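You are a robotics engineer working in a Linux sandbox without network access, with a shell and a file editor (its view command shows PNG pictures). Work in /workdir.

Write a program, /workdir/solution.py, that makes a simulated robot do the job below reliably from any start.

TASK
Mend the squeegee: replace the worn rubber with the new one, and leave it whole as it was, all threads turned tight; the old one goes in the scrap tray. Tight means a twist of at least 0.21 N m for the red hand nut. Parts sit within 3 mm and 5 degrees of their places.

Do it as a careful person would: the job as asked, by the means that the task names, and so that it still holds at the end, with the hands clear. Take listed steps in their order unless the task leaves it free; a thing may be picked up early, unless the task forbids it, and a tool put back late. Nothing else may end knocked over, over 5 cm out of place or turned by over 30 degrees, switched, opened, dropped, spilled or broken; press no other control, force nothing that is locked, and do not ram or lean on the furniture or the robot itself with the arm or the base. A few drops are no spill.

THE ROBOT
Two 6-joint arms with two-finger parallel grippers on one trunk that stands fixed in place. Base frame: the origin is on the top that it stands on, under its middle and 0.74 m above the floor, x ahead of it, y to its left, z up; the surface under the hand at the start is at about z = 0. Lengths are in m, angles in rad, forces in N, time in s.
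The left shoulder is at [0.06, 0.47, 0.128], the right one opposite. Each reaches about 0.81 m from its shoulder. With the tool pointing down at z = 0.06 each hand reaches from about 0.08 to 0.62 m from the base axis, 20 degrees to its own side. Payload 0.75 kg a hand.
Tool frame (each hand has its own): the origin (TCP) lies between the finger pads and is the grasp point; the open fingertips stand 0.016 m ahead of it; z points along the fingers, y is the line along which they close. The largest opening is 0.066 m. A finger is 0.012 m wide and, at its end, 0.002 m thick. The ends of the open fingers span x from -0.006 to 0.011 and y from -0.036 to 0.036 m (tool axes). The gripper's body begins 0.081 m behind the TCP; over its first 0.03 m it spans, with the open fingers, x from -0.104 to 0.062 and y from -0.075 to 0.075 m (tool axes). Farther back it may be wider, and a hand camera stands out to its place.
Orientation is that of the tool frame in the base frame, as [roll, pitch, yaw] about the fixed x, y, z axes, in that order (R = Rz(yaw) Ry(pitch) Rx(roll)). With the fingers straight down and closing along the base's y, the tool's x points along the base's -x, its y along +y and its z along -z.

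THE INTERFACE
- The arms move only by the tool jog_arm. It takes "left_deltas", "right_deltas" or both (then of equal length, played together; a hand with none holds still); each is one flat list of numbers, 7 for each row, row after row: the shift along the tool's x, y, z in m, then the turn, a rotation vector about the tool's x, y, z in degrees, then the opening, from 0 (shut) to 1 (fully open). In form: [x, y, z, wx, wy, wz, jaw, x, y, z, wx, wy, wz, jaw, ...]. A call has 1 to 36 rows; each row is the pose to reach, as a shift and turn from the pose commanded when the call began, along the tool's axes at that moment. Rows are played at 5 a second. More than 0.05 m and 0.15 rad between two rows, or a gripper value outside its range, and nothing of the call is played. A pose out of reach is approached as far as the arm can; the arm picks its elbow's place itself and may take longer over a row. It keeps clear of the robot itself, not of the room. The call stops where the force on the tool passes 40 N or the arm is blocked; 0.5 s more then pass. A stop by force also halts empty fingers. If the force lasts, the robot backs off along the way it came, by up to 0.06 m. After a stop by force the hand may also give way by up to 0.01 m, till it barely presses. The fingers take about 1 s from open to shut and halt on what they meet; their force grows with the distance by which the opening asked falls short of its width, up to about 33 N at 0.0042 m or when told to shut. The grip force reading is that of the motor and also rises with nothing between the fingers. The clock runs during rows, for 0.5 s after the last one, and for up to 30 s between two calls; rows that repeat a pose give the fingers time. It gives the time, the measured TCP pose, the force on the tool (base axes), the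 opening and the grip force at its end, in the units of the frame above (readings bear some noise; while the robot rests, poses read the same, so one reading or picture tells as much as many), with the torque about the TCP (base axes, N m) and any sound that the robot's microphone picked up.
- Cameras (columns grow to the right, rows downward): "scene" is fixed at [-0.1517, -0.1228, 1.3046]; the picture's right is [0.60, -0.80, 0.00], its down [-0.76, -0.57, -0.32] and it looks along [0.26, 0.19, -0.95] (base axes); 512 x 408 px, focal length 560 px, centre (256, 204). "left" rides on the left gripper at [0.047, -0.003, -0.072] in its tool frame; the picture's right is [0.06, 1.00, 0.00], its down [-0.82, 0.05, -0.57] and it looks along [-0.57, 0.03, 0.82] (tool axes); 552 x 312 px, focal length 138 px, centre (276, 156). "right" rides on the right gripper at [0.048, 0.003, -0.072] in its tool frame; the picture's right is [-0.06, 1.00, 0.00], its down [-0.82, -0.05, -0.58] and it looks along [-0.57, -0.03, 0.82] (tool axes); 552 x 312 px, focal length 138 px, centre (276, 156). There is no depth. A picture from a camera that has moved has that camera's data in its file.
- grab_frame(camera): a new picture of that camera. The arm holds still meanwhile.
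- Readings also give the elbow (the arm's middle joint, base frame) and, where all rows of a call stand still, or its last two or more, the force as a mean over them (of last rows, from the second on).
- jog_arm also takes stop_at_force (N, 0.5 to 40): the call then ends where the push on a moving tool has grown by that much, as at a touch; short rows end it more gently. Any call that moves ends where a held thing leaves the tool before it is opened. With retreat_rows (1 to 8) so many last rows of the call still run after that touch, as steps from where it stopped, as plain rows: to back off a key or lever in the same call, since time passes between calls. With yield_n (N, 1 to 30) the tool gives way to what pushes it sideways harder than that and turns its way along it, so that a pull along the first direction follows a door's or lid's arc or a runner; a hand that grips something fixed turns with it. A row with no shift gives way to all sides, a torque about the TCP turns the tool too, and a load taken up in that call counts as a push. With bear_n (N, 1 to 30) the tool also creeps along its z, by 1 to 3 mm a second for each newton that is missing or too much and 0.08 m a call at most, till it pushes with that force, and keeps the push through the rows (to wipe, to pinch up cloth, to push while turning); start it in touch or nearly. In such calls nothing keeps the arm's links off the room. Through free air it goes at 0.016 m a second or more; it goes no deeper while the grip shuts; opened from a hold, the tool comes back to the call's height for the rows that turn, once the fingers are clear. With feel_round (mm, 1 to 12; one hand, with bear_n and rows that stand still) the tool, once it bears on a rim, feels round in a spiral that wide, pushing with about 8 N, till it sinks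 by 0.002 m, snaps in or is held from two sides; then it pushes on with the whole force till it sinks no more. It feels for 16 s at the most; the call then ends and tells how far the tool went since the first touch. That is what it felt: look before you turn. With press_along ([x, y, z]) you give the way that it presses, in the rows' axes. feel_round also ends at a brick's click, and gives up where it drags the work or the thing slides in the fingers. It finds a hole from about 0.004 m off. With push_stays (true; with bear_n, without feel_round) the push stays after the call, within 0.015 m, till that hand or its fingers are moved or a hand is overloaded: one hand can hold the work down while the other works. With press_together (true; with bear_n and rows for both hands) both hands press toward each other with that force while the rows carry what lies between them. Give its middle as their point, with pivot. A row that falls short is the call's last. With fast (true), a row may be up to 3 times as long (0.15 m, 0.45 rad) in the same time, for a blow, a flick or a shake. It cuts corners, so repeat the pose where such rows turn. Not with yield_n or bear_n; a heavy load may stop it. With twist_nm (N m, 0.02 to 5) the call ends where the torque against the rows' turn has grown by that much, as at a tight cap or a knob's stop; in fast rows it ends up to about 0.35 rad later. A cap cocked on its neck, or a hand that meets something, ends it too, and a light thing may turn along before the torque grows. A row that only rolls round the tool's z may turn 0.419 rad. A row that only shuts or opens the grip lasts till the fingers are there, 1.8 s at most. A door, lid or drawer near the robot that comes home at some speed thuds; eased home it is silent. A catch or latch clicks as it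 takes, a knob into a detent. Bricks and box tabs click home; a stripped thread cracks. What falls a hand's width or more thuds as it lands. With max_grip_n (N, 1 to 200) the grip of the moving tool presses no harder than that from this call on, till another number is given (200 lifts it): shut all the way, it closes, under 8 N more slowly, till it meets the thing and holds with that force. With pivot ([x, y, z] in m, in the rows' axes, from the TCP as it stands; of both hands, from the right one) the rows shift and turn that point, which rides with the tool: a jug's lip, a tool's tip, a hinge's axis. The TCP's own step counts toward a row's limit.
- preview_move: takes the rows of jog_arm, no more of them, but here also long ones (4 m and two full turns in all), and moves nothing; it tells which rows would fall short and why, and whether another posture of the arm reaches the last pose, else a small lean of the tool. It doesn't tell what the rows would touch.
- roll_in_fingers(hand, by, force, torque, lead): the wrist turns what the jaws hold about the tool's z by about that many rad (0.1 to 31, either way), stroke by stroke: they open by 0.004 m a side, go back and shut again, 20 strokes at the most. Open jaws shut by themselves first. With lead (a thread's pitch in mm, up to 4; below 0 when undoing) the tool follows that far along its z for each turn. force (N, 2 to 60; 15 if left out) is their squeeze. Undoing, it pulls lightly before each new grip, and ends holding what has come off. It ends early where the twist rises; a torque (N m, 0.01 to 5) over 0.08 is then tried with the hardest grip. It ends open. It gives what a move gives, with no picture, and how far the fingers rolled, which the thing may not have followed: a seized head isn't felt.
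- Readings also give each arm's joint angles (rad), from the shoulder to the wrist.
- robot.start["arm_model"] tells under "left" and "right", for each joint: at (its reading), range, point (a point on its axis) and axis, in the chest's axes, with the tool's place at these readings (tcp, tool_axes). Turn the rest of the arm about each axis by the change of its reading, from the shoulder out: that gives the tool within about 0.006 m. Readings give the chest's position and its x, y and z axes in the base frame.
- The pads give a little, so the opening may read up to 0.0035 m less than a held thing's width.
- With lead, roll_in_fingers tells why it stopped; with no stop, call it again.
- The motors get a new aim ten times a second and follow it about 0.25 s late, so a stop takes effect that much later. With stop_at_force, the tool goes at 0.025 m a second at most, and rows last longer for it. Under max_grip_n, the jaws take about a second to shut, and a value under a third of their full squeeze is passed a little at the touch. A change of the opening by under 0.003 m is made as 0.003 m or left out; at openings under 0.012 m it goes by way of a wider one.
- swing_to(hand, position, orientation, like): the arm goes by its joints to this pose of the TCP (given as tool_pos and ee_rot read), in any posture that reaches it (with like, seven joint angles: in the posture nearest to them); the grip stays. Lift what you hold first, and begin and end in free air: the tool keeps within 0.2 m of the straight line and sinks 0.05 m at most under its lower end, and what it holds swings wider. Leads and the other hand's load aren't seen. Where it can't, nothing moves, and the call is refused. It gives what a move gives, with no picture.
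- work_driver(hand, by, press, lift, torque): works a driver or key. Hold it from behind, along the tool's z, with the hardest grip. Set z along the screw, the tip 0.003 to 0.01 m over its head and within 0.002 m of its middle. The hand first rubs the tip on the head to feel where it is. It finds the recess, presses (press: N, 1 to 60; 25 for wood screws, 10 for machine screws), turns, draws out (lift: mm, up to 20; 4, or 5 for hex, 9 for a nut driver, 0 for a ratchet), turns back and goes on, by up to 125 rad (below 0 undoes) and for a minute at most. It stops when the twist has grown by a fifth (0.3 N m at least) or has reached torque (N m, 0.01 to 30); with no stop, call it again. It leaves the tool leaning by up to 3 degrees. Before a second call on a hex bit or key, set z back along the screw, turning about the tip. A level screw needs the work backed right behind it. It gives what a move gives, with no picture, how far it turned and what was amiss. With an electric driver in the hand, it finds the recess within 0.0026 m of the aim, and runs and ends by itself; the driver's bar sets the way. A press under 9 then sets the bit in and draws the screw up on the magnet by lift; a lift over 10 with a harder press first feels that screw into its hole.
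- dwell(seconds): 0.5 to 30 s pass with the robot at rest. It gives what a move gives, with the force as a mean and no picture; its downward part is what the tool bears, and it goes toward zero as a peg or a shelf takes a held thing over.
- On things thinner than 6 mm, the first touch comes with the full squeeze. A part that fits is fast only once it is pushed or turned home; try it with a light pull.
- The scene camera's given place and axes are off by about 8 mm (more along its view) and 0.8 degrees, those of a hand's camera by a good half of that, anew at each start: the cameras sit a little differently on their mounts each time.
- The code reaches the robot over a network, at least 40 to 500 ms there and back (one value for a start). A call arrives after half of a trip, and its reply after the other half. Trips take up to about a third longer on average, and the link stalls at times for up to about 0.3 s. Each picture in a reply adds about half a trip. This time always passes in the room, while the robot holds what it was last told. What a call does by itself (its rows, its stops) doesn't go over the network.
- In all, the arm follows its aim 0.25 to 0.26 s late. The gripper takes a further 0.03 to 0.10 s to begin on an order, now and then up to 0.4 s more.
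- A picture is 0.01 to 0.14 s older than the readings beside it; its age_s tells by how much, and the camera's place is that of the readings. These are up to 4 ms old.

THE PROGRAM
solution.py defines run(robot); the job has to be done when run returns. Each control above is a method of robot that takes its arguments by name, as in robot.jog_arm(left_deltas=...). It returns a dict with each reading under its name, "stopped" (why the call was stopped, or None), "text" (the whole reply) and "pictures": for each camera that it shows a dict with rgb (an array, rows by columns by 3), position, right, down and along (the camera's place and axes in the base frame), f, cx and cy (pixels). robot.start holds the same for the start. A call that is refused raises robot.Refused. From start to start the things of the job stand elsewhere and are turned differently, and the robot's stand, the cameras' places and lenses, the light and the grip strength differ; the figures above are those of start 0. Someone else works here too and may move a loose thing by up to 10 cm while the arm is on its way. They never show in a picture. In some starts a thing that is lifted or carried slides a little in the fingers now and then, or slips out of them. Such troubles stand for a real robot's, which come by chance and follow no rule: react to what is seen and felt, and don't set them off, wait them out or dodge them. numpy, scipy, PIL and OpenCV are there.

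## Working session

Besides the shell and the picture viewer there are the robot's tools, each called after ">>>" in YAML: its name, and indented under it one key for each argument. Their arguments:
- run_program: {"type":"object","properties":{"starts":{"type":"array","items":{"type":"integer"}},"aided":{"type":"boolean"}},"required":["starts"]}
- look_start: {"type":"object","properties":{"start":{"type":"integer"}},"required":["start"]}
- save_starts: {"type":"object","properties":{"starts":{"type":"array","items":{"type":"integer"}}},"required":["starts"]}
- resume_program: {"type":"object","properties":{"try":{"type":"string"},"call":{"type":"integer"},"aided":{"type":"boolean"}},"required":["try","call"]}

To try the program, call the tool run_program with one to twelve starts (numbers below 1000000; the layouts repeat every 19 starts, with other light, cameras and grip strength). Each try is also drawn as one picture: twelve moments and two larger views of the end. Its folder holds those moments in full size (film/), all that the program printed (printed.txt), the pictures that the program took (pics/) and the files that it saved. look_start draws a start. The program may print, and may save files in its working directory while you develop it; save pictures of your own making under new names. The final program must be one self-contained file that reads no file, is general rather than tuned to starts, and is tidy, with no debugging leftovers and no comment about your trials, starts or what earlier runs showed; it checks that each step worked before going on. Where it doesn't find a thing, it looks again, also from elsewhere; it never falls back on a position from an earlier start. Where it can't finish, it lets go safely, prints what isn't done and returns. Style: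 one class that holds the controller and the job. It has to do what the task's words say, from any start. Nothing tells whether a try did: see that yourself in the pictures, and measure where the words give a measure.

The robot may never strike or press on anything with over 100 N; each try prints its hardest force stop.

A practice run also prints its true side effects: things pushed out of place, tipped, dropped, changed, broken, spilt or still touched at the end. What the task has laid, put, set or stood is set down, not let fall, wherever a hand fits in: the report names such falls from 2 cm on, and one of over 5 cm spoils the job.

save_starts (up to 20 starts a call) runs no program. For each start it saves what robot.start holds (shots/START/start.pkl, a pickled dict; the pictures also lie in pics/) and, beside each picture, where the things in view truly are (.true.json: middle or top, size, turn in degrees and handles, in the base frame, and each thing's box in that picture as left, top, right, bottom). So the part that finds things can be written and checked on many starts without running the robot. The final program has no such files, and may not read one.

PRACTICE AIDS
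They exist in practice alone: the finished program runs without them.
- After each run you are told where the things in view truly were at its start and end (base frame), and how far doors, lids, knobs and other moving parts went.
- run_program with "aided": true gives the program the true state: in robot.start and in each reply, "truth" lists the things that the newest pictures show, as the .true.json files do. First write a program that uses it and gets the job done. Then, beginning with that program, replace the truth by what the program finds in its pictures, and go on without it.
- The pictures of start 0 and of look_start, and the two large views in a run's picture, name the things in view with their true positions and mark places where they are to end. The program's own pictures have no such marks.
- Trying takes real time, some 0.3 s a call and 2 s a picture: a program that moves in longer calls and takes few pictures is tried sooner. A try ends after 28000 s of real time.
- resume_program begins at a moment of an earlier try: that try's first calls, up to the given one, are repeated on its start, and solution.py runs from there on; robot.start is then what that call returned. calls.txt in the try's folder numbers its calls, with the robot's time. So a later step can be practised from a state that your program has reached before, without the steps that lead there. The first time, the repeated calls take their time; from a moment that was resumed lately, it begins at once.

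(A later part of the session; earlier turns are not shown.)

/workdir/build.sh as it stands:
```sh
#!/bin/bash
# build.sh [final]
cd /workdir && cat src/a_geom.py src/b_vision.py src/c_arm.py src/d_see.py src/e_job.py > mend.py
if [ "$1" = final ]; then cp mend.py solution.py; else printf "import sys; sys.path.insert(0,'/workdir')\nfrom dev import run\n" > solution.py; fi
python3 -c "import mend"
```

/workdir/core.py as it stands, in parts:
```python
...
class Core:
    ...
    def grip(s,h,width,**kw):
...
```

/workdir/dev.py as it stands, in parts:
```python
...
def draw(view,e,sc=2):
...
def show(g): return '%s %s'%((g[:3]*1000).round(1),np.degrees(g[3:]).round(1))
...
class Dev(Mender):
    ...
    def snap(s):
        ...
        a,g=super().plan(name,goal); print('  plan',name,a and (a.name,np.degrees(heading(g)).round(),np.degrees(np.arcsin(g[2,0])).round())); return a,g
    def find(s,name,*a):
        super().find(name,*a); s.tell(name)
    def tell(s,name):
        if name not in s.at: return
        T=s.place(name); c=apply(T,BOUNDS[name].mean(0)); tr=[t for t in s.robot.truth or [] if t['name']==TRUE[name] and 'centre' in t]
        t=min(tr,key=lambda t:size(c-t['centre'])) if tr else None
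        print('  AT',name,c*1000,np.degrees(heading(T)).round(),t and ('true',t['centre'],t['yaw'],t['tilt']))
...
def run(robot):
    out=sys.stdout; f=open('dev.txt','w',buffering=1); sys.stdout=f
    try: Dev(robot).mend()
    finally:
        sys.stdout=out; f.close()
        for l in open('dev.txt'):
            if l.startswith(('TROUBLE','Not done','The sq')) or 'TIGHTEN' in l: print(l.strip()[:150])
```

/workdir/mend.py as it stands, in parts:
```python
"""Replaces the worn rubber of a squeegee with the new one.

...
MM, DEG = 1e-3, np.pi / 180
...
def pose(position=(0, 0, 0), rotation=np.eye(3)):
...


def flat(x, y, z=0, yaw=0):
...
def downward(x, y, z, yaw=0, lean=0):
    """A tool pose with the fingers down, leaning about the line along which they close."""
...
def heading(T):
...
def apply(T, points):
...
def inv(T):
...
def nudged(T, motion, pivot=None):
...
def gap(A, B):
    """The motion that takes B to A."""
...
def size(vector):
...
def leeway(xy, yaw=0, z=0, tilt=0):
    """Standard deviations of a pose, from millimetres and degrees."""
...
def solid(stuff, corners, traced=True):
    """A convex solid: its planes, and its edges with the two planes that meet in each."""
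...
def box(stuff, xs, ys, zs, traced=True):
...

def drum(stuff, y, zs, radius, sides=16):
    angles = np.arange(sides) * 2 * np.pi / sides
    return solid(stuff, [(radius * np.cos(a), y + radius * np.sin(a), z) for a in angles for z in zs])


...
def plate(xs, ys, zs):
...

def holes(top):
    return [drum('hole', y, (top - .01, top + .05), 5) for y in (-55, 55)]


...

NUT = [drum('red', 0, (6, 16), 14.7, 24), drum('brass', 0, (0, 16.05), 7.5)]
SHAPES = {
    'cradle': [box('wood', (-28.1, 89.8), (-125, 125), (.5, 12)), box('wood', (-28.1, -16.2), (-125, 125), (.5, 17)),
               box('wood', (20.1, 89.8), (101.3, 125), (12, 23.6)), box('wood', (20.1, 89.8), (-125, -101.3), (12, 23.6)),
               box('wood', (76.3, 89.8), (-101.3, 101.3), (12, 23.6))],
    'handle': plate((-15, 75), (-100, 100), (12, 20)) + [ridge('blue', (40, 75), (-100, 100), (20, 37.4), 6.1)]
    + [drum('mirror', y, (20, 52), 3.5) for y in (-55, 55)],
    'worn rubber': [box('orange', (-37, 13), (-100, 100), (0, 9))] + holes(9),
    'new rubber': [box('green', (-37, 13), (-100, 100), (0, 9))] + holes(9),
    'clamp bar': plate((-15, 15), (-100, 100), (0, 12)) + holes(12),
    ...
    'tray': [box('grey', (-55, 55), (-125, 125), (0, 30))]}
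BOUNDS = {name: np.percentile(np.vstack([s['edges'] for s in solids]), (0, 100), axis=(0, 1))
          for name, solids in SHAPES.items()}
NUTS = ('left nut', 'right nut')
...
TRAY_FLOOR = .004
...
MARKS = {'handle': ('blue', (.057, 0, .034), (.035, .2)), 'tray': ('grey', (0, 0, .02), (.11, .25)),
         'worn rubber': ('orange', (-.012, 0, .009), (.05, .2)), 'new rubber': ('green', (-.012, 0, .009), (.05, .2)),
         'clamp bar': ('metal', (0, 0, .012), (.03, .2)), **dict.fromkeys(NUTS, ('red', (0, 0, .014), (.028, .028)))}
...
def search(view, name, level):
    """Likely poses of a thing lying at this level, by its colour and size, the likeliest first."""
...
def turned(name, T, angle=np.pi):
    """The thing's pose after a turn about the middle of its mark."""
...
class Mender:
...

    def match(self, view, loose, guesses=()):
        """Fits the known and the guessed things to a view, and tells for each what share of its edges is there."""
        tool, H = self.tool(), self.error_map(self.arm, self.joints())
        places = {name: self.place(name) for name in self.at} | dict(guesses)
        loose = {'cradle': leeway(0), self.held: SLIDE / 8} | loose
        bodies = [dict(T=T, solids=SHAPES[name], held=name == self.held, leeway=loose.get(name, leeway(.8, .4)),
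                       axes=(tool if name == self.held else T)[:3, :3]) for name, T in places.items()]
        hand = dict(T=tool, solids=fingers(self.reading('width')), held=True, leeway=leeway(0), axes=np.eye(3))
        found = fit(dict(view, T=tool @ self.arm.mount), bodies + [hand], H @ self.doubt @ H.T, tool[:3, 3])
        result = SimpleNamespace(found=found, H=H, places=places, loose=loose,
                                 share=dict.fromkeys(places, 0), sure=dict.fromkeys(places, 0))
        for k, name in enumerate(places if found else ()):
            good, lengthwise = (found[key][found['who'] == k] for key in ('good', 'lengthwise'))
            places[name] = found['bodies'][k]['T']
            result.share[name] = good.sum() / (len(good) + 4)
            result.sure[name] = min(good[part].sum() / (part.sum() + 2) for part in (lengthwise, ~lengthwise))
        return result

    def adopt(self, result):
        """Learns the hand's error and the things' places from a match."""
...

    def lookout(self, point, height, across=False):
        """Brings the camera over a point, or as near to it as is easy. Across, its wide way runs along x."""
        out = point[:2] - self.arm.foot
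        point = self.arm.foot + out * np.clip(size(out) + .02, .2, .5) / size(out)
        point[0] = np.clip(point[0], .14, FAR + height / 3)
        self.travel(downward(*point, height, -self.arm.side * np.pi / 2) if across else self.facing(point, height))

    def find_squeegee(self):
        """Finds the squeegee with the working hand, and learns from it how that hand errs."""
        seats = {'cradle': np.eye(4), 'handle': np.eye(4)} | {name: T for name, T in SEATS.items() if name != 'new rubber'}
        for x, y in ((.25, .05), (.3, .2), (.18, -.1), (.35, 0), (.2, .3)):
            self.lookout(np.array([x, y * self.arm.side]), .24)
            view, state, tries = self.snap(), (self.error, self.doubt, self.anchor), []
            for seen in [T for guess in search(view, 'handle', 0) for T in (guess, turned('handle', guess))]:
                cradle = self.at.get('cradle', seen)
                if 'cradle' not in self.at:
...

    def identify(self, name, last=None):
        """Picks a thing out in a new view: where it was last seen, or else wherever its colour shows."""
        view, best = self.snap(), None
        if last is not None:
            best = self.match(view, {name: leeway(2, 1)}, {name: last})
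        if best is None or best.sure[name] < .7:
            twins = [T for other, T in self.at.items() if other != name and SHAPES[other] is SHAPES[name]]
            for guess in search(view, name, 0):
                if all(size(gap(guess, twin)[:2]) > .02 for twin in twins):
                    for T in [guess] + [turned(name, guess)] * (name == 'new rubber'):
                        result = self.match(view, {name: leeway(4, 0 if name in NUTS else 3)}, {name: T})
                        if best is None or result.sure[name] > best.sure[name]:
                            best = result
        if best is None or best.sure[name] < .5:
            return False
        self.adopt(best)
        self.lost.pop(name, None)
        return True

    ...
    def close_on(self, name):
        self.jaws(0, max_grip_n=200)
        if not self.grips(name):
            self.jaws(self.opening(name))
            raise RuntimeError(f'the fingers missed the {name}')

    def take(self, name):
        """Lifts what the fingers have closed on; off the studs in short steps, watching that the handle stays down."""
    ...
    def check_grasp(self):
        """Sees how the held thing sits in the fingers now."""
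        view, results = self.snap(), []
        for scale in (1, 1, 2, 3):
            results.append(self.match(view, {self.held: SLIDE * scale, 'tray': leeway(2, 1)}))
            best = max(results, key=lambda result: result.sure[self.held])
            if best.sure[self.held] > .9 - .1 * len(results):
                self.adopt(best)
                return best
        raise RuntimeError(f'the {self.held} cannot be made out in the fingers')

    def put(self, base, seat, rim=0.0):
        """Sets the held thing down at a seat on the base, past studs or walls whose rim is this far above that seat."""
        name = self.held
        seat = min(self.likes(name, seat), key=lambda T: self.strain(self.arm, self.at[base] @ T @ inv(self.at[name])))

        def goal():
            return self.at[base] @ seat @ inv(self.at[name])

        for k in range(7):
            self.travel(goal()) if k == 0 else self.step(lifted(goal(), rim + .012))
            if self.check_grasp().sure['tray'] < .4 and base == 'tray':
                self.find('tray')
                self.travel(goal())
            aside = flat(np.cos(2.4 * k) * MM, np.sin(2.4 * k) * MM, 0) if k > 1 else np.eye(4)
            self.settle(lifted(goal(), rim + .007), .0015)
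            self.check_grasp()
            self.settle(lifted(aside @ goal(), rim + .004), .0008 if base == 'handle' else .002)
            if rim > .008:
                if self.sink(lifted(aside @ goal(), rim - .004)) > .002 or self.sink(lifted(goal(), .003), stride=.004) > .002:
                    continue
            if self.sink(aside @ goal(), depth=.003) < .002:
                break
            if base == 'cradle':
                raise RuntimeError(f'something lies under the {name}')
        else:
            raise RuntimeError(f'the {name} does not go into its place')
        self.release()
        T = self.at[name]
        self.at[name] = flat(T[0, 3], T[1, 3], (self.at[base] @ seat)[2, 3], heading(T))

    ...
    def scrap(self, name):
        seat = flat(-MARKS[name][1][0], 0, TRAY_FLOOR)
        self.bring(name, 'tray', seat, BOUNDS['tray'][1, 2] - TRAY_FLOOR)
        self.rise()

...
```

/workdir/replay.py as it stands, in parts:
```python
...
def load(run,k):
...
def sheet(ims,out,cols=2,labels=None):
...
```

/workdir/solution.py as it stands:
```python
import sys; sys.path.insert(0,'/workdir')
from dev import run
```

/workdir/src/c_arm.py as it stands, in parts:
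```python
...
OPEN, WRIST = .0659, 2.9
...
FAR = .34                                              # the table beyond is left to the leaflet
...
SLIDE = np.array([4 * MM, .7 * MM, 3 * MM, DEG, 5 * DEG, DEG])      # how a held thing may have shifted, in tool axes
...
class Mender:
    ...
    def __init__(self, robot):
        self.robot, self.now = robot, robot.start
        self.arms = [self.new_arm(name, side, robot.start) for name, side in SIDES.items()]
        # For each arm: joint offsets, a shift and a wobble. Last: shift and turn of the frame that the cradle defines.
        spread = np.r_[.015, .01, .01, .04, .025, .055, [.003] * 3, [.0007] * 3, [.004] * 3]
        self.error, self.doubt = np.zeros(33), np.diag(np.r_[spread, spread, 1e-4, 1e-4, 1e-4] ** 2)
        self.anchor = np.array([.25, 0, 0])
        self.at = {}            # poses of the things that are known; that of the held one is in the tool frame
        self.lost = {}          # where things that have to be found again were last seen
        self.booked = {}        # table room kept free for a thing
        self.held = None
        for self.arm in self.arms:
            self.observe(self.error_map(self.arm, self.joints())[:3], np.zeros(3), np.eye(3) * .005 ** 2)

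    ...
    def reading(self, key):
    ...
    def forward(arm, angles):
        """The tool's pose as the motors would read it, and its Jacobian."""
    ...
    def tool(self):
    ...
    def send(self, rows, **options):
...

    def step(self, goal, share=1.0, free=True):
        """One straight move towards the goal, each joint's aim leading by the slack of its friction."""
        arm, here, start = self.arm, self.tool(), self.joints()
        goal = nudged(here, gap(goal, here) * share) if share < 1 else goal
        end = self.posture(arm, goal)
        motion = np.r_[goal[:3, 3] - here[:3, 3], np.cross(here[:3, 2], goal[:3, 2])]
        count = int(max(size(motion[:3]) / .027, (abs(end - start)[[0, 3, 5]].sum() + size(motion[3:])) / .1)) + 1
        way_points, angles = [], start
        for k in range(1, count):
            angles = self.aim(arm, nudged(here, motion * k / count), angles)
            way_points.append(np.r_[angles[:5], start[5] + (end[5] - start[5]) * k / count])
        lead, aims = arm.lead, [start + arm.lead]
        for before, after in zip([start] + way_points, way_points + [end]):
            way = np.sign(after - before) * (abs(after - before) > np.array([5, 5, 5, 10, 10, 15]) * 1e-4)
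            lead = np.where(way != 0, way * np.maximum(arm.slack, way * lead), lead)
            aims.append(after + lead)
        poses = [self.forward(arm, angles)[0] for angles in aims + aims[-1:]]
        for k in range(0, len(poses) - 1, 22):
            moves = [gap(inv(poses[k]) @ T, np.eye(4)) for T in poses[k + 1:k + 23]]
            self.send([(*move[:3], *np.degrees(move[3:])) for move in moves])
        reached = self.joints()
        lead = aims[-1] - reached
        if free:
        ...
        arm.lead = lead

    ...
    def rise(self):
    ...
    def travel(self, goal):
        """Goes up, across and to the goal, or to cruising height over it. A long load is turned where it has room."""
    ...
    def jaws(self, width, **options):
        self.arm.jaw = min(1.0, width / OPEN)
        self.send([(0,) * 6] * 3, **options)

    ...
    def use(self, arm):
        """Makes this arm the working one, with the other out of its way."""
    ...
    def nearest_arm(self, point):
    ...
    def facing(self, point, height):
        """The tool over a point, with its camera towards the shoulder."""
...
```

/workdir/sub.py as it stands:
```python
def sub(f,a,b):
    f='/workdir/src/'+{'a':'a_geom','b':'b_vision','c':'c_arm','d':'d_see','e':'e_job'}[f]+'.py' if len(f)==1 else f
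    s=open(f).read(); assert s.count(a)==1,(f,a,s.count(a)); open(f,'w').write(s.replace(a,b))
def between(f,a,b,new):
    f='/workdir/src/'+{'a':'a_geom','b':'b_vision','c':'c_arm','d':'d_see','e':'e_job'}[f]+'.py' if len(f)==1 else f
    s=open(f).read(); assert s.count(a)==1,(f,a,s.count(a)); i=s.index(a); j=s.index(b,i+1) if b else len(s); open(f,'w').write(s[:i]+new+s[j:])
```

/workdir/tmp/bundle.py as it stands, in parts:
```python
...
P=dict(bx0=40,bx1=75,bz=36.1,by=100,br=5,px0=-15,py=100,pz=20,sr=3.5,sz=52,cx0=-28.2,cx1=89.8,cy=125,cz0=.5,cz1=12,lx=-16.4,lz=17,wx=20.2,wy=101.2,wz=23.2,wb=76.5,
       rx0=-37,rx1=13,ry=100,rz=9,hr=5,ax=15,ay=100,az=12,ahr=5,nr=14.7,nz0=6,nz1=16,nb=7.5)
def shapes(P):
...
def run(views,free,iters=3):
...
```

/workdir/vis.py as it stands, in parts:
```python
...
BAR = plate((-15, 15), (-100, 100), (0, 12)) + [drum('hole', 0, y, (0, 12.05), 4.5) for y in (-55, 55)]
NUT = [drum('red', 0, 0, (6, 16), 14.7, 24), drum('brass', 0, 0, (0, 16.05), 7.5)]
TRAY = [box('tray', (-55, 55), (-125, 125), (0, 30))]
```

View /workdir/tmp/v.png

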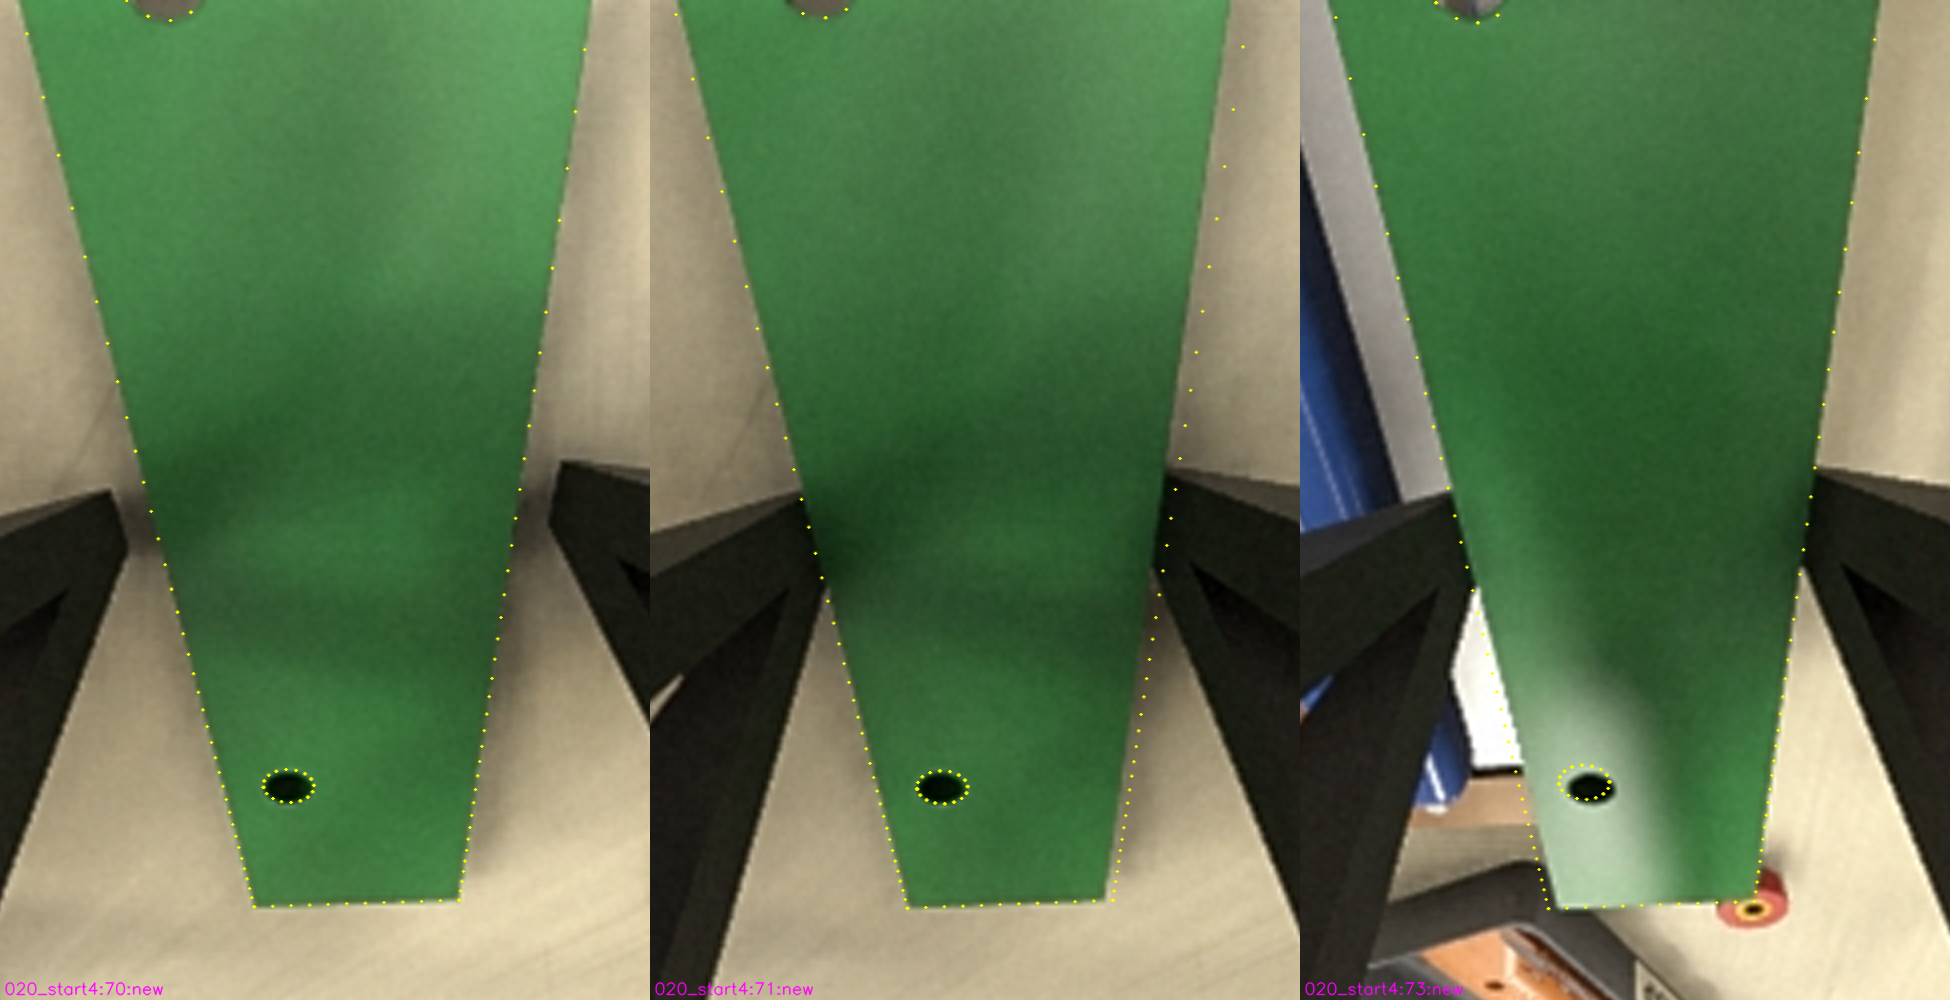

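```bash
cd /workdir && cat > tmp/t6.py <<'EOF'
import sys; sys.path.insert(0,'/workdir/tmp')
from t3 import *
def rubber(stuff,w,l=100,t=9): return [box(stuff,(-12-w/2,-12+w/2),(-l,l),(0,t))]+[solid('hole',[(-12+(12+5*np.cos(a))*w/50,y*l/100+5*np.sin(a),z) for a in np.arange(16)*np.pi/8 for z in(t-.01,t+.05)]) for y in(-55,55)]
ms=[load('020_start4',k) for k in(72,73,75,77)]+[load('020_start1',k) for k in (63,64)]+[load('020_start2',k) for k in (64,66)]
for w,l in((46.5,100),(47.2,100),(48,100),(48.7,100),(47.2,101.4),(48,101.4)):
    SHAPES['new rubber']=rubber('green',w,l); SHAPES['worn rubber']=rubber('orange',w,l); o=[]
    for m in ms:
        r=m.match(m.view,{m.held:SLIDE}); k=list(r.places).index(m.held); f=r.found; s=f['who']==k; G=inv(nudged(m.tool(),f['error']))@r.places[m.held]
        o.append('%.2f/%.2f %.2f y%.1f|'%(r.share[m.held],r.sure[m.held],np.minimum(abs(f['off'][s]),1).mean(),apply(G,np.array([-.012,0,.0045]))[1]*1000))
    print(w,l,*o)
EOF
python3 tmp/t6.py; grep -h "trayy 0.[5-9]" runs/020_start*/dev.txt | grep identify | head -0; grep -n "AT tray" -B1 runs/020_start*/dev.txt | cut -c1-110 | grep -v "^--"
```

```text
46.5 100 0.95/0.88 0.21 y-0.0| 0.97/0.92 0.18 y-0.0| 0.96/0.92 0.18 y-0.0| 0.84/0.81 0.40 y0.1| 0.82/0.66 0.38 y-0.0| 0.93/0.85 0.34 y0.1| 0.84/0.75 0.36 y0.1| 0.81/0.41 0.34 y-0.0|
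47.2 100 0.95/0.88 0.15 y-0.0| 0.97/0.92 0.14 y-0.0| 0.96/0.92 0.16 y-0.0| 0.97/0.92 0.15 y-0.0| 0.93/0.93 0.31 y-0.1| 0.93/0.92 0.28 y0.0| 0.92/0.82 0.29 y0.0| 0.93/0.75 0.28 y0.1|
48 100 0.96/0.91 0.15 y-0.0| 0.97/0.94 0.16 y-0.1| 0.96/0.93 0.17 y-0.1| 0.97/0.94 0.18 y-0.1| 0.95/0.94 0.22 y-0.1| 0.96/0.95 0.25 y0.0| 0.95/0.95 0.20 y0.0| 0.97/0.94 0.18 y0.0|
48.7 100 0.83/0.81 0.42 y0.1| 0.89/0.70 0.23 y-0.1| 0.84/0.34 0.32 y-0.1| 0.83/0.35 0.28 y-0.0| 0.95/0.95 0.25 y-0.1| 0.84/0.83 0.32 y-0.1| 0.93/0.93 0.23 y-0.0| 0.95/0.81 0.18 y0.0|
47.2 101.4 0.95/0.88 0.20 y-0.0| 0.97/0.92 0.17 y-0.0| 0.96/0.92 0.18 y-0.0| 0.97/0.92 0.16 y-0.0| 0.85/0.80 0.37 y0.1| 0.95/0.95 0.33 y0.2| 0.87/0.80 0.37 y0.2| 0.85/0.61 0.31 y0.0|
48 101.4 0.95/0.89 0.17 y-0.0| 0.97/0.92 0.14 y-0.1| 0.96/0.92 0.16 y-0.0| 0.97/0.92 0.14 y-0.0| 0.93/0.93 0.28 y0.0| 0.94/0.93 0.24 y0.1| 0.94/0.93 0.25 y0.1| 0.98/0.94 0.25 y0.1|
runs/020_start1/dev.txt-20-  #36 v011.3 l identify [-0.1  0.1  0.3] [0.1 0.  0. ] crade 0.91/0.86 hande 0.95/0
runs/020_start1/dev.txt:21:  AT tray [238.  199.6  15. ] 9.0 ('true', [0.243, 0.225, 0.015], -84.0, 0)
runs/020_start2/dev.txt-26-  #38 v012.2 r identify [ 0.5 -0.1  0.1] [-0.1 -0.   0. ] crade 0.90/0.90 hande 0.4
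runs/020_start2/dev.txt:27:  AT tray [299.1 357.6  15. ] 0.0 ('true', [0.299, 0.376, 0.015], -89.0, 0)
runs/020_start2/dev.txt-127-  #286 v065.2 l identify [ 0.5 -0.1  0.2] [-0.  -0.1 -0.1] crade 0.95/0.94 hande 0
runs/020_start2/dev.txt:128:  AT tray [298.8 357.   15. ] 2.0 ('true', [0.299, 0.376, 0.015], -89.0, 0)
runs/020_start2/dev.txt-147-  #348 v073.1 l identify [ 0.4 -0.4  0.1] [-0.1 -0.1 -0. ] crade 0.91/0.75 hande 0
runs/020_start2/dev.txt:148:  AT tray [298.7 357.5  15. ] 2.0 ('true', [0.299, 0.376, 0.015], -89.0, 0)
runs/020_start3/dev.txt-18-  #33 v010.1 r identify [0.4 0.1 0.1] [-0.  -0.  -0.1] crade 0.95/0.91 hande 0.95/0
runs/020_start3/dev.txt:19:  AT tray [211.7 283.5  15. ] 165.0 ('true', [0.212, 0.279, 0.015], -104.0, 0)
runs/020_start4/dev.txt-20-  #33 v010.3 r identify [ 0.   0.1 -0. ] [-0.1 -0.  -0. ] crade 0.94/0.92 hande 0.9
runs/020_start4/dev.txt:21:  AT tray [305.9 318.3  15. ] 24.0 ('true', [0.313, 0.307, 0.015], -65.0, 0)
runs/020_start4/dev.txt-124-  #316 v065.2 l identify [-0.1  0.1 -0. ] [ 0.  0. -0.] wornr 0.76/0.72 clamr 0.43
runs/020_start4/dev.txt:125:  AT tray [307.4 310.7  15. ] 25.0 ('true', [0.313, 0.307, 0.015], -65.0, 0)
```

```bash
cd /workdir && cat > tmp/t7.py <<'EOF'
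import sys; sys.path.insert(0,'/workdir/tmp')
import bundle
from bundle import *
from t3 import wire
old=bundle.shapes
P.update(tx=55,ty=125,tz=30,tr=15,ti=0.01)
def tray(p):
    arc=np.radians([0,30,60,90])
    return [solid('grey',[(sx*(p['tx']-p['tr']+(p['tr']-i)*np.cos(a)),sy*(p['ty']-p['tr']+(p['tr']-i)*np.sin(a)),z) for a in arc for sx in(1,-1) for sy in(1,-1) for z,i in((0,p['ti']),(p['tz'],0))])]
bundle.shapes=lambda P:{'tray':tray(P)}
SHAPES.update(bundle.shapes(P))
views=[]
for s in (1,2,3,4):
    for l in open('/workdir/runs/020_start%d/dev.txt'%s):
        if 'trayy 0.' in l and float(l.split('trayy ')[1][5:9])>.6 and 'check' not in l: views.append(('020_start%d'%s,int(l.split(' v')[1][:3])))
views=sorted(set(views)); print(len(views)); views=views[::2]
P['ti']=2
run(views,['tx','ty','tz','tr','ti'],4)
SHAPES.update(bundle.shapes(P)); ims=[]
best=[]
for v in views:
    m=load(*v); r=m.match(m.view,{'tray':leeway(3,2)}); best.append(((r.found['who']==list(r.places).index('tray')).sum(),v,draw(m.view,r.found,1.3),r.sure['tray']))
best.sort(key=lambda b:-b[0]); print([(b[0],round(b[3],2)) for b in best]); sheet([b[2] for b in best[:8:2]],'/workdir/tmp/v.png',2)
EOF
OMP_NUM_THREADS=1 python3 tmp/t7.py | sed 's/np.float64//g;s/np.int64//g'
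```

```text
19
0 [0.911, 0.837] tx 53.95(0.44) ty 124.31(0.62) tz 29.80(0.28) tr 14.24(0.97) ti 0.98(0.55)
1 [0.909, 0.841] tx 52.79(0.41) ty 123.36(0.60) tz 29.89(0.27) tr 13.06(0.92) ti -0.17(0.53)
2 [0.909, 0.839] tx 51.97(0.40) ty 122.48(0.59) tz 30.04(0.27) tr 12.10(0.91) ti -1.08(0.53)
3 [0.909, 0.839] tx 51.22(0.38) ty 121.51(0.58) tz 30.29(0.27) tr 11.24(0.90) ti -2.03(0.51)Traceback (most recent call last):
  File "/workdir/tmp/t7.py", line 22, in <module>
    m=load(*v); r=m.match(m.view,{'tray':leeway(3,2)}); best.append(((r.found['who']==list(r.places).index('tray')).sum(),v,draw(m.view,r.found,1.3),r.sure['tray']))
                                                                                      ~~~~~~~~~~~~~~~~~~~~^^^^^^^^
ValueError: 'tray' is not in list
```

View /workdir/tmp/v.png

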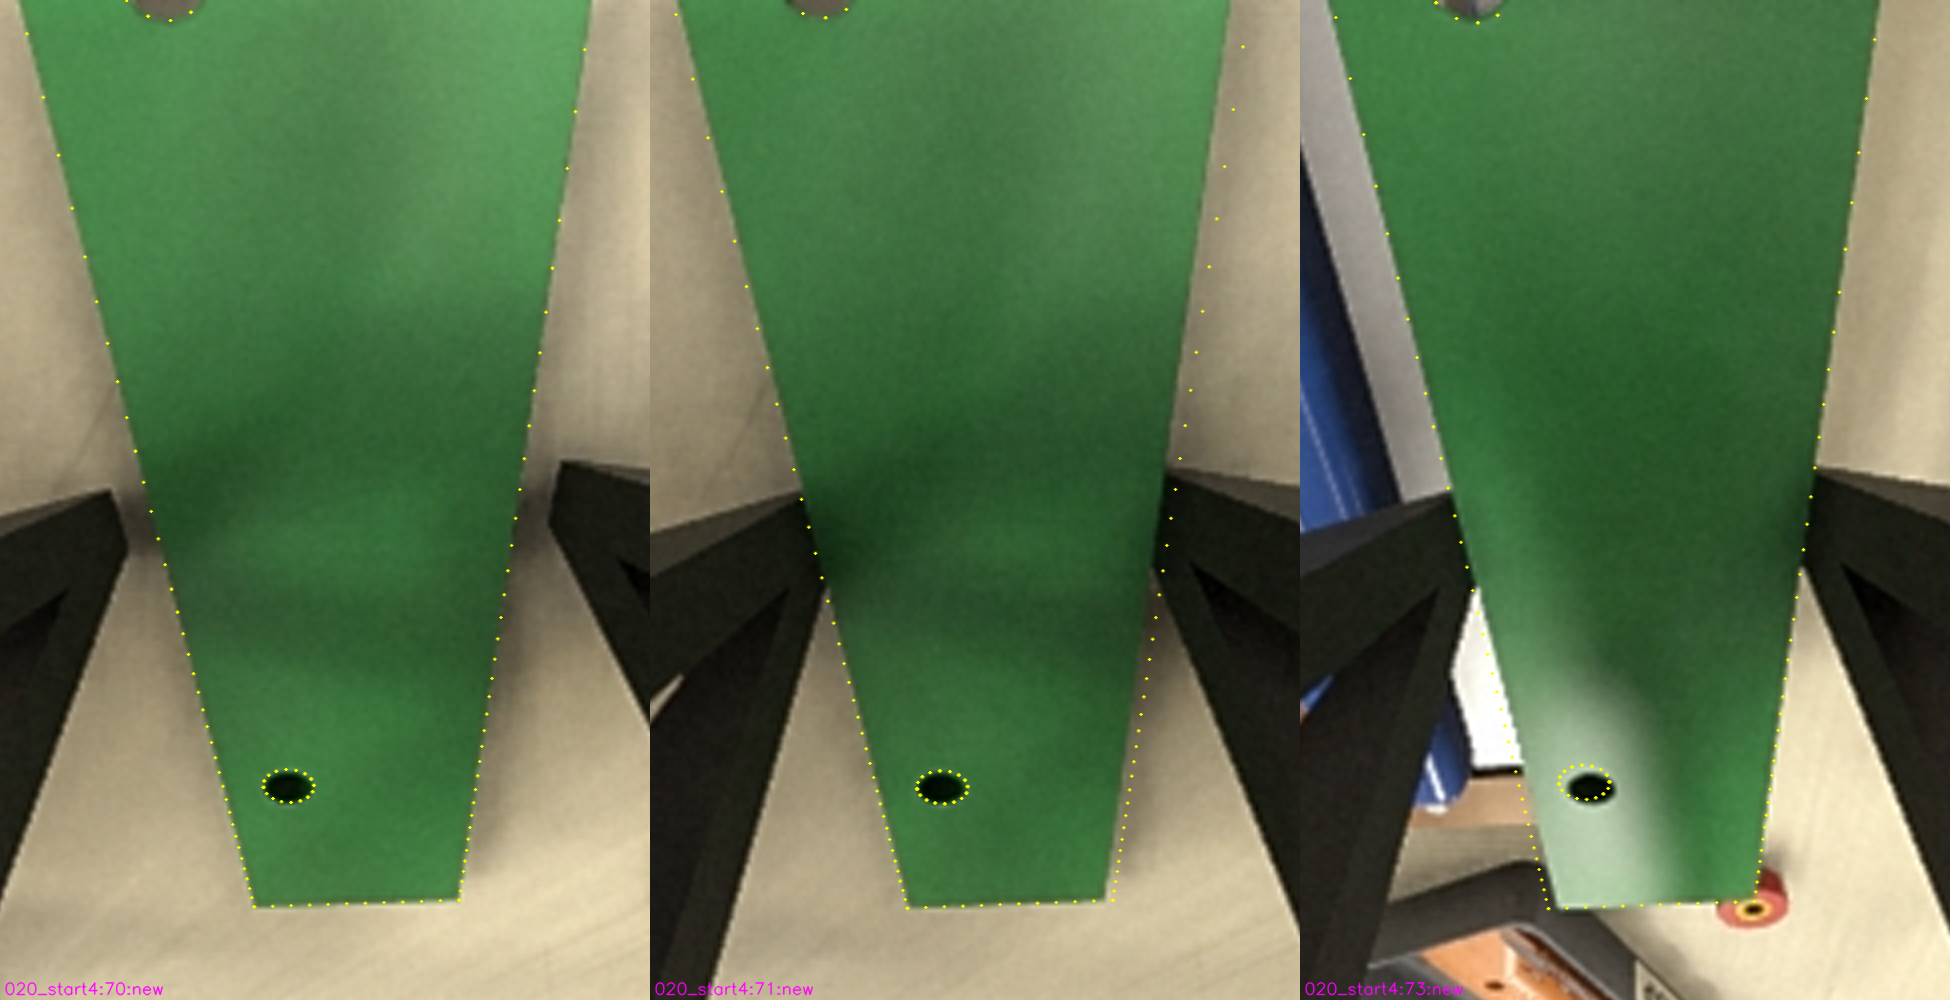

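```bash
cd /workdir && cat > tmp/e5.py <<'EOF'
import sys; sys.path.insert(0,'/workdir')
from sub import *
sub('a','''def holes(top):
    return [drum('hole', y, (top - .01, top + .05), 5) for y in (-55, 55)]
''','''def holes(top, x=0):
    return [drum('hole', x, y, (top - .01, top + .05), 5) for y in (-55, 55)]


def rubber(stuff, width=50):
    return [box(stuff, (-12 - width / 2, -12 + width / 2), (-100, 100), (0, 9))] + holes(9, 12 * (width / 50 - 1))


def trough(half_width, half_length, height, radius):
    arc = np.radians([0, 30, 60, 90])
    rim = np.c_[half_width + radius * (np.cos(arc) - 1), half_length + radius * (np.sin(arc) - 1)]
    return [solid('grey', [(i * x, j * y, z) for x, y in rim for i, j, z in product((1, -1), (1, -1), (0, height))])]
''')
sub('a',"def drum(stuff, y, zs,","def drum(stuff, x, y, zs,")
sub('a',"[(radius * np.cos(a), y + radius","[(x + radius * np.cos(a), y + radius")
sub('a',"NUT = [drum('red', 0, (6, 16), 14.7, 24), drum('brass', 0, (0, 16.05), 7.5)]","NUT = [drum('red', 0, 0, (6, 16), 14.7, 24), drum('brass', 0, 0, (0, 16.05), 7.5)]")
sub('a',"drum('mirror', y,","drum('mirror', 0, y,")
between('a',"    'worn rubber': [box(","BOUNDS = {","""    'worn rubber': rubber('orange'), 'new rubber': rubber('green'),
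    'clamp bar': plate((-15, 15), (-100, 100), (0, 12)) + holes(12),
    'left nut': NUT, 'right nut': NUT, 'tray': trough(55, 125, 30, 10)}
""")
sub('c',"        self.held = None\n        for self.arm","        self.gripped = None     # what the fingers are shut on\n        self.held = None        # the same, once it is lifted\n        for self.arm")
sub('c',"""        poses = [self.forward(arm, angles)[0] for angles in aims + aims[-1:]]
        for k in range(0, len(poses) - 1, 22):
            moves = [gap(inv(poses[k]) @ T, np.eye(4)) for T in poses[k + 1:k + 23]]
            self.send([(*move[:3], *np.degrees(move[3:])) for move in moves])
""","""        self.play(aims)
""")
sub('c',"    def step(self, goal,",'''    def play(self, aims):
        """Takes the arm through these joint aims, of which the first is the present one."""
        poses = [self.forward(self.arm, aims[0])[0]]
        for before, after in zip(aims, aims[1:] + aims[-1:]):
            move = gap(self.forward(self.arm, after)[0], poses[-1])
            parts = int(max(size(move[:3]) / .04, size(move[3:]) / .125)) + 1
            poses += [self.forward(self.arm, angles)[0] for angles in np.linspace(before, after, parts + 1)[1:]]
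        for k in range(0, len(poses) - 1, 20):
            moves = [gap(inv(poses[k]) @ T, np.eye(4)) for T in poses[k + 1:k + 21]]
            self.send([(*move[:3], *np.degrees(move[3:])) for move in moves])

    def step(self, goal,''')
sub('c',"        self.arm.jaw = min(1.0, width / OPEN)\n","        self.arm.jaw, self.gripped = min(1.0, width / OPEN), None\n")
sub('d',"    def match(self, view,",'''    def solids(self, name):
        """A thing's model; rubber gives in the grip."""
        if name == self.gripped and 'rubber' in name:
            return rubber(MARKS[name][0], self.reading('width') / MM + .5)
        return SHAPES[name]

    def match(self, view,''')
sub('d',"solids=SHAPES[name], held","solids=self.solids(name), held")
between('d','    def lookout(self,','    def find_squeegee','''    def lookout(self, point, height, yaw=None):
        """Brings the camera over a point, or as near to it as is easy; if asked, with its wide way along a thing."""
        out = point[:2] - self.arm.foot
        point = self.arm.foot + out * np.clip(size(out) + .02, .2, .5) / size(out)
        point[0] = np.clip(point[0], .14, FAR + height / 3)
        goal = self.facing(point, height)
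        if yaw is not None:
            goal = downward(*point, height, heading(goal) + (yaw - heading(goal) + np.pi / 2) % np.pi - np.pi / 2)
        self.travel(goal)

''')
between('d','    def identify(self,',None,'''    def identify(self, name, T, height):
        """Looks down on a pose with the nearer hand. Gives the best match for the thing, there or where its colour shows."""
        self.use(self.nearest_arm(T[:3, 3]))
        if self.arm.jaw < 1:
            self.rise()
            self.jaws(OPEN)
        self.lookout(T[:3, 3], height, None if name in NUTS and height < .2 else heading(T))
        view = self.snap()
        best = self.match(view, {name: leeway(2, 1)}, {name: self.lost.get(name, T)})
        if best.sure[name] < .7:
            twins = [pose for other, pose in self.at.items() if SHAPES[other] is SHAPES[name]]
            for guess in search(view, name, 0):
                if all(size(gap(guess, twin)[:2]) > .02 for twin in twins):
                    for way in [guess] + [turned(name, guess)] * (name == 'new rubber'):
                        result = self.match(view, {name: leeway(4, 0 if name in NUTS else 3)}, {name: way})
                        best = max(best, result, key=lambda match: match.sure[name] + match.share[name])
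        return best

    def confirm(self, name, T):
        """Tells whether a thing shows clearly from close by, at or near this pose."""
        for height in (.16, .19):
            self.lost[name] = T
            result = self.identify(name, T, height)
            if result.share[name] < .35:
                return False
            if result.sure[name] > .55 and size(gap(result.places[name], T)[:2]) < .05:
                self.adopt(result)
                del self.lost[name]
                return True
            T = result.places[name]
        return False

    def find(self, name):
        """Looks for a thing where it was last seen, then sweeps the table from there on."""
        last = self.at.pop(name, self.lost.get(name))
        if last is not None and self.confirm(name, last):
            return
        stops = [flat(.27, y * side, 0, np.pi / 2) for y in (.07, .25, .43) for side in (1, -1)]
        stops.sort(key=lambda stop: size(gap(stop, self.tool() if last is None else last)[:2]))
        for stop in [last] * (last is not None) + stops:
            hint = self.identify(name, stop, .26)
            if hint.share[name] > .35 and self.confirm(name, hint.places[name]):
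                return
        raise RuntimeError(f'the {name} is nowhere to be seen')
''')
sub('e',"""            raise RuntimeError(f'the fingers missed the {name}')
""","""            raise RuntimeError(f'the fingers missed the {name}')
        self.gripped = name
""")
sub('e',"""            if self.check_grasp().sure['tray'] < .4 and base == 'tray':
                self.find('tray')
                self.travel(goal())
""","""            if self.check_grasp().share[base] < .5 and base == 'tray':
                raise RuntimeError('the tray is not where it was')
""")
sub('e',"""        seat = flat(-MARKS[name][1][0], 0, TRAY_FLOOR)
""","""        self.find('tray')
        seat = flat(-MARKS[name][1][0], 0, TRAY_FLOOR)
""")
sub('e',"{self.held: SLIDE * scale, 'tray': leeway(2, 1)}","{self.held: SLIDE * scale}")
sub('/workdir/dev.py',"""    def find(s,name,*a):
        super().find(name,*a); s.tell(name)""","""    def find(s,name,*a):
        super().find(name,*a); s.tell(name)
    def check_grasp(s):
        G=s.at[s.held]; r=super().check_grasp(); d=gap(s.at[s.held],G)
        if size(d[:3])>.002 or size(d[3:])>.04: print('  #%d SLID'%s.robot.n,s.held,show(d))
        return r""")
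sub('/workdir/dev.py',"or 'TIGHTEN' in l:","or 'TIGHTEN' in l or 'SLID' in l:")
EOF
python3 tmp/e5.py && ./build.sh
```

```text
(no output)
```

>>> run_program:
  starts: [1,2,3,4,5,6]
  aided: true

```text
start 1: the program ran to its end; ended at 818 s after 462 calls; force stops 0; side effects: none; picture: runs/021_start1/film.png
truly, at the start (base frame, m): new rubber middle [0.157, -0.292, 0.005], turned -34.0 degrees; clamp bar middle [0.23, -0.05, 0.035], turned -90.0 degrees; red hand nut middle [0.23, 0.005, 0.049], turned -90.0 degrees; red hand nut middle [0.23, -0.105, 0.049], turned -90.0 degrees; worn rubber middle [0.218, -0.05, 0.025], turned -90.0 degrees; scrap tray top [0.243, 0.225, 0.004], turned -84.0 degrees; squeegee handle middle [0.26, -0.05, 0.032], turned -90.0 degrees; leaflet middle [0.508, -0.135, 0.133], turned -100.0 degrees; scrap tray middle [0.243, 0.225, 0.015], turned -84.0 degrees; blue ink tub middle [0.68, -0.51, 0.04], turned -78.0 degrees
truly, at the end (base frame, m): new rubber middle [0.219, -0.049, 0.025], turned -90.0 degrees; clamp bar middle [0.089, 0.0, 0.006], turned -91.0 degrees; red hand nut middle [0.125, 0.122, 0.008], turned -48.0 degrees; red hand nut middle [0.296, -0.258, 0.008], turned -57.0 degrees; worn rubber middle [0.242, 0.224, 0.009], turned -84.0 degrees; scrap tray top [0.243, 0.225, 0.004], turned -84.0 degrees; scrap tray middle [0.243, 0.225, 0.015], turned -84.0 degrees; leaflet middle [0.508, -0.135, 0.133], turned -100.0 degrees; squeegee handle middle [0.26, -0.049, 0.032], turned -90.0 degrees
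TROUBLE put on clamp bar: the fingers met something beside the clamp bar
TROUBLE put on clamp bar: the fingers met something beside the clamp bar
TROUBLE put on clamp bar: the fingers met something beside the clamp bar
TROUBLE put on clamp bar: the fingers met something beside the clamp bar
TROUBLE put on clamp bar: the fingers met something beside the clamp bar
TROUBLE put on clamp bar: the fingers met something beside the clamp bar
Not done: put on clamp bar, put on left nut, put on right nut.

start 2: the program ran to its end; ended at 1093 s after 611 calls; force stops 0; side effects: none; picture: runs/021_start2/film.png
truly, at the start (base frame, m): new rubber middle [0.106, -0.129, 0.005], turned -21.0 degrees; clamp bar middle [0.28, 0.1, 0.035], turned -90.0 degrees; red hand nut middle [0.28, 0.155, 0.049], turned -90.0 degrees; red hand nut middle [0.28, 0.045, 0.049], turned -90.0 degrees; worn rubber middle [0.268, 0.1, 0.025], turned -90.0 degrees; scrap tray top [0.299, 0.376, 0.004], turned -89.0 degrees; scrap tray middle [0.299, 0.376, 0.015], turned -89.0 degrees; yellow ink tub middle [0.7, -0.49, 0.04], turned -110.0 degrees; squeegee handle middle [0.31, 0.1, 0.032], turned -90.0 degrees; blue ink tub middle [0.73, -0.36, 0.04], turned -78.0 degrees
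truly, at the end (base frame, m): new rubber middle [0.268, 0.1, 0.024], turned -91.0 degrees; clamp bar middle [0.281, 0.099, 0.035], turned -91.0 degrees; red hand nut middle [0.281, 0.155, 0.049], turned -8.0 degrees; red hand nut middle [0.279, 0.045, 0.049], turned -151.0 degrees; worn rubber middle [0.299, 0.374, 0.009], turned -88.0 degrees; scrap tray top [0.297, 0.373, 0.004], turned -89.0 degrees; scrap tray middle [0.297, 0.373, 0.015], turned -89.0 degrees; squeegee handle middle [0.31, 0.1, 0.032], turned -91.0 degrees
#488 TIGHTEN drag 0.15 twist 0.45 last 0.45 steps 4
#605 TIGHTEN drag 0.14 twist 0.52 last 0.52 steps 2
The squeegee is mended.

start 3: the program ran to its end; ended at 926 s after 600 calls; force stops 0; side effects: none; picture: runs/021_start3/film.png
truly, at the start (base frame, m): new rubber middle [0.13, -0.181, 0.005], turned 111.0 degrees; clamp bar middle [0.23, -0.05, 0.035], turned -90.0 degrees; red hand nut middle [0.23, 0.005, 0.049], turned -90.0 degrees; red hand nut middle [0.23, -0.105, 0.049], turned -90.0 degrees; worn rubber middle [0.218, -0.05, 0.025], turned -90.0 degrees; scrap tray top [0.212, 0.279, 0.004], turned -104.0 degrees; squeegee handle middle [0.26, -0.05, 0.032], turned -90.0 degrees; leaflet middle [0.532, -0.008, 0.133], turned -87.0 degrees; scrap tray middle [0.212, 0.279, 0.015], turned -104.0 degrees
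truly, at the end (base frame, m): new rubber middle [0.218, -0.048, 0.024], turned -91.0 degrees; clamp bar middle [0.231, -0.049, 0.035], turned -91.0 degrees; red hand nut middle [0.231, 0.006, 0.049], turned -134.0 degrees; red hand nut middle [0.229, -0.104, 0.049], turned -78.0 degrees; worn rubber middle [0.208, 0.279, 0.009], turned -104.0 degrees; scrap tray middle [0.207, 0.28, 0.015], turned -104.0 degrees; squeegee handle middle [0.26, -0.049, 0.032], turned -91.0 degrees
#493 TIGHTEN drag 0.13 twist 0.39 last 0.39 steps 1
#595 TIGHTEN drag 0.15 twist 0.36 last 0.36 steps 2
The squeegee is mended.

start 4: the program ran to its end; ended at 1022 s after 647 calls; force stops 0; side effects: none; picture: runs/021_start4/film.png
truly, at the start (base frame, m): new rubber middle [0.144, -0.197, 0.005], turned 130.0 degrees; clamp bar middle [0.28, 0.0, 0.035], turned -90.0 degrees; red hand nut middle [0.28, 0.055, 0.049], turned -90.0 degrees; red hand nut middle [0.28, -0.055, 0.049], turned -90.0 degrees; worn rubber middle [0.268, 0.0, 0.025], turned -90.0 degrees; scrap tray top [0.313, 0.307, 0.004], turned -65.0 degrees; squeegee handle middle [0.31, 0.0, 0.032], turned -90.0 degrees; scrap tray middle [0.313, 0.307, 0.015], turned -65.0 degrees; leaflet middle [0.613, 0.049, 0.133], turned -99.0 degrees
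truly, at the end (base frame, m): new rubber middle [0.268, 0.0, 0.024], turned -91.0 degrees; clamp bar middle [0.28, -0.001, 0.035], turned -90.0 degrees; red hand nut middle [0.281, 0.055, 0.049], turned -145.0 degrees; red hand nut middle [0.28, -0.055, 0.049], turned -131.0 degrees; worn rubber middle [0.313, 0.307, 0.009], turned -65.0 degrees; scrap tray top [0.313, 0.307, 0.004], turned -65.0 degrees; scrap tray middle [0.313, 0.307, 0.015], turned -65.0 degrees; squeegee handle middle [0.31, 0.0, 0.032], turned -91.0 degrees
#301 SLID worn rubber [ 0.5 -0.2  3.2] [-0.  -0.5 -0.1]
#541 TIGHTEN drag 0.15 twist 0.36 last 0.36 steps 1
#642 TIGHTEN drag 0.15 twist 0.37 last 0.37 steps 2
The squeegee is mended.

start 5: the program ran to its end; ended at 1099 s after 652 calls; force stops 0; side effects: none; picture: runs/021_start5/film.png
truly, at the start (base frame, m): new rubber middle [0.16, -0.177, 0.005], turned -82.0 degrees; clamp bar middle [0.28, -0.1, 0.035], turned -90.0 degrees; red hand nut middle [0.28, -0.045, 0.049], turned -90.0 degrees; red hand nut middle [0.28, -0.155, 0.049], turned -90.0 degrees; worn rubber middle [0.268, -0.1, 0.025], turned -90.0 degrees; scrap tray top [0.168, 0.184, 0.004], turned -70.0 degrees; squeegee handle middle [0.31, -0.1, 0.032], turned -90.0 degrees; scrap tray middle [0.168, 0.184, 0.015], turned -70.0 degrees; leaflet middle [0.6, -0.079, 0.133], turned -78.0 degrees
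truly, at the end (base frame, m): new rubber middle [0.269, -0.098, 0.024], turned -91.0 degrees; clamp bar middle [0.28, -0.098, 0.035], turned -90.0 degrees; red hand nut middle [0.281, -0.044, 0.049], turned -135.0 degrees; red hand nut middle [0.28, -0.154, 0.049], turned -125.0 degrees; worn rubber middle [0.17, 0.183, 0.009], turned -70.0 degrees; scrap tray middle [0.17, 0.183, 0.015], turned -70.0 degrees; squeegee handle middle [0.31, -0.099, 0.032], turned -91.0 degrees
#533 TIGHTEN drag 0.14 twist 0.39 last 0.39 steps 4
#647 TIGHTEN drag 0.11 twist 0.44 last 0.44 steps 2
The squeegee is mended.

start 6: the program ran to its end; ended at 1034 s after 626 calls; force stops 0; side effects: none; picture: runs/021_start6/film.png
truly, at the start (base frame, m): new rubber middle [0.162, -0.225, 0.005], turned -111.0 degrees; clamp bar middle [0.28, 0.1, 0.035], turned -90.0 degrees; red hand nut middle [0.28, 0.155, 0.049], turned -90.0 degrees; red hand nut middle [0.28, 0.045, 0.049], turned -90.0 degrees; worn rubber middle [0.268, 0.1, 0.025], turned -90.0 degrees; scrap tray top [0.285, 0.401, 0.004], turned -81.0 degrees; squeegee handle middle [0.31, 0.1, 0.032], turned -90.0 degrees; leaflet middle [0.55, 0.021, 0.133], turned -79.0 degrees; scrap tray middle [0.285, 0.401, 0.015], turned -81.0 degrees
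truly, at the end (base frame, m): new rubber middle [0.269, 0.1, 0.024], turned -90.0 degrees; clamp bar middle [0.281, 0.099, 0.035], turned -90.0 degrees; red hand nut middle [0.281, 0.154, 0.049], turned -3.0 degrees; red hand nut middle [0.281, 0.044, 0.049], turned -159.0 degrees; worn rubber middle [0.285, 0.401, 0.009], turned -81.0 degrees; scrap tray top [0.286, 0.4, 0.004], turned -81.0 degrees; scrap tray middle [0.286, 0.4, 0.015], turned -81.0 degrees; squeegee handle middle [0.311, 0.099, 0.032], turned -90.0 degrees
#375 SLID clamp bar [ 2.   0.  -0.3] [-0.1 -0.5 -0. ]
#502 TIGHTEN drag 0.12 twist 0.42 last 0.42 steps 3
#620 TIGHTEN drag 0.13 twist 0.36 last 0.36 steps 1
The squeegee is mended.
```

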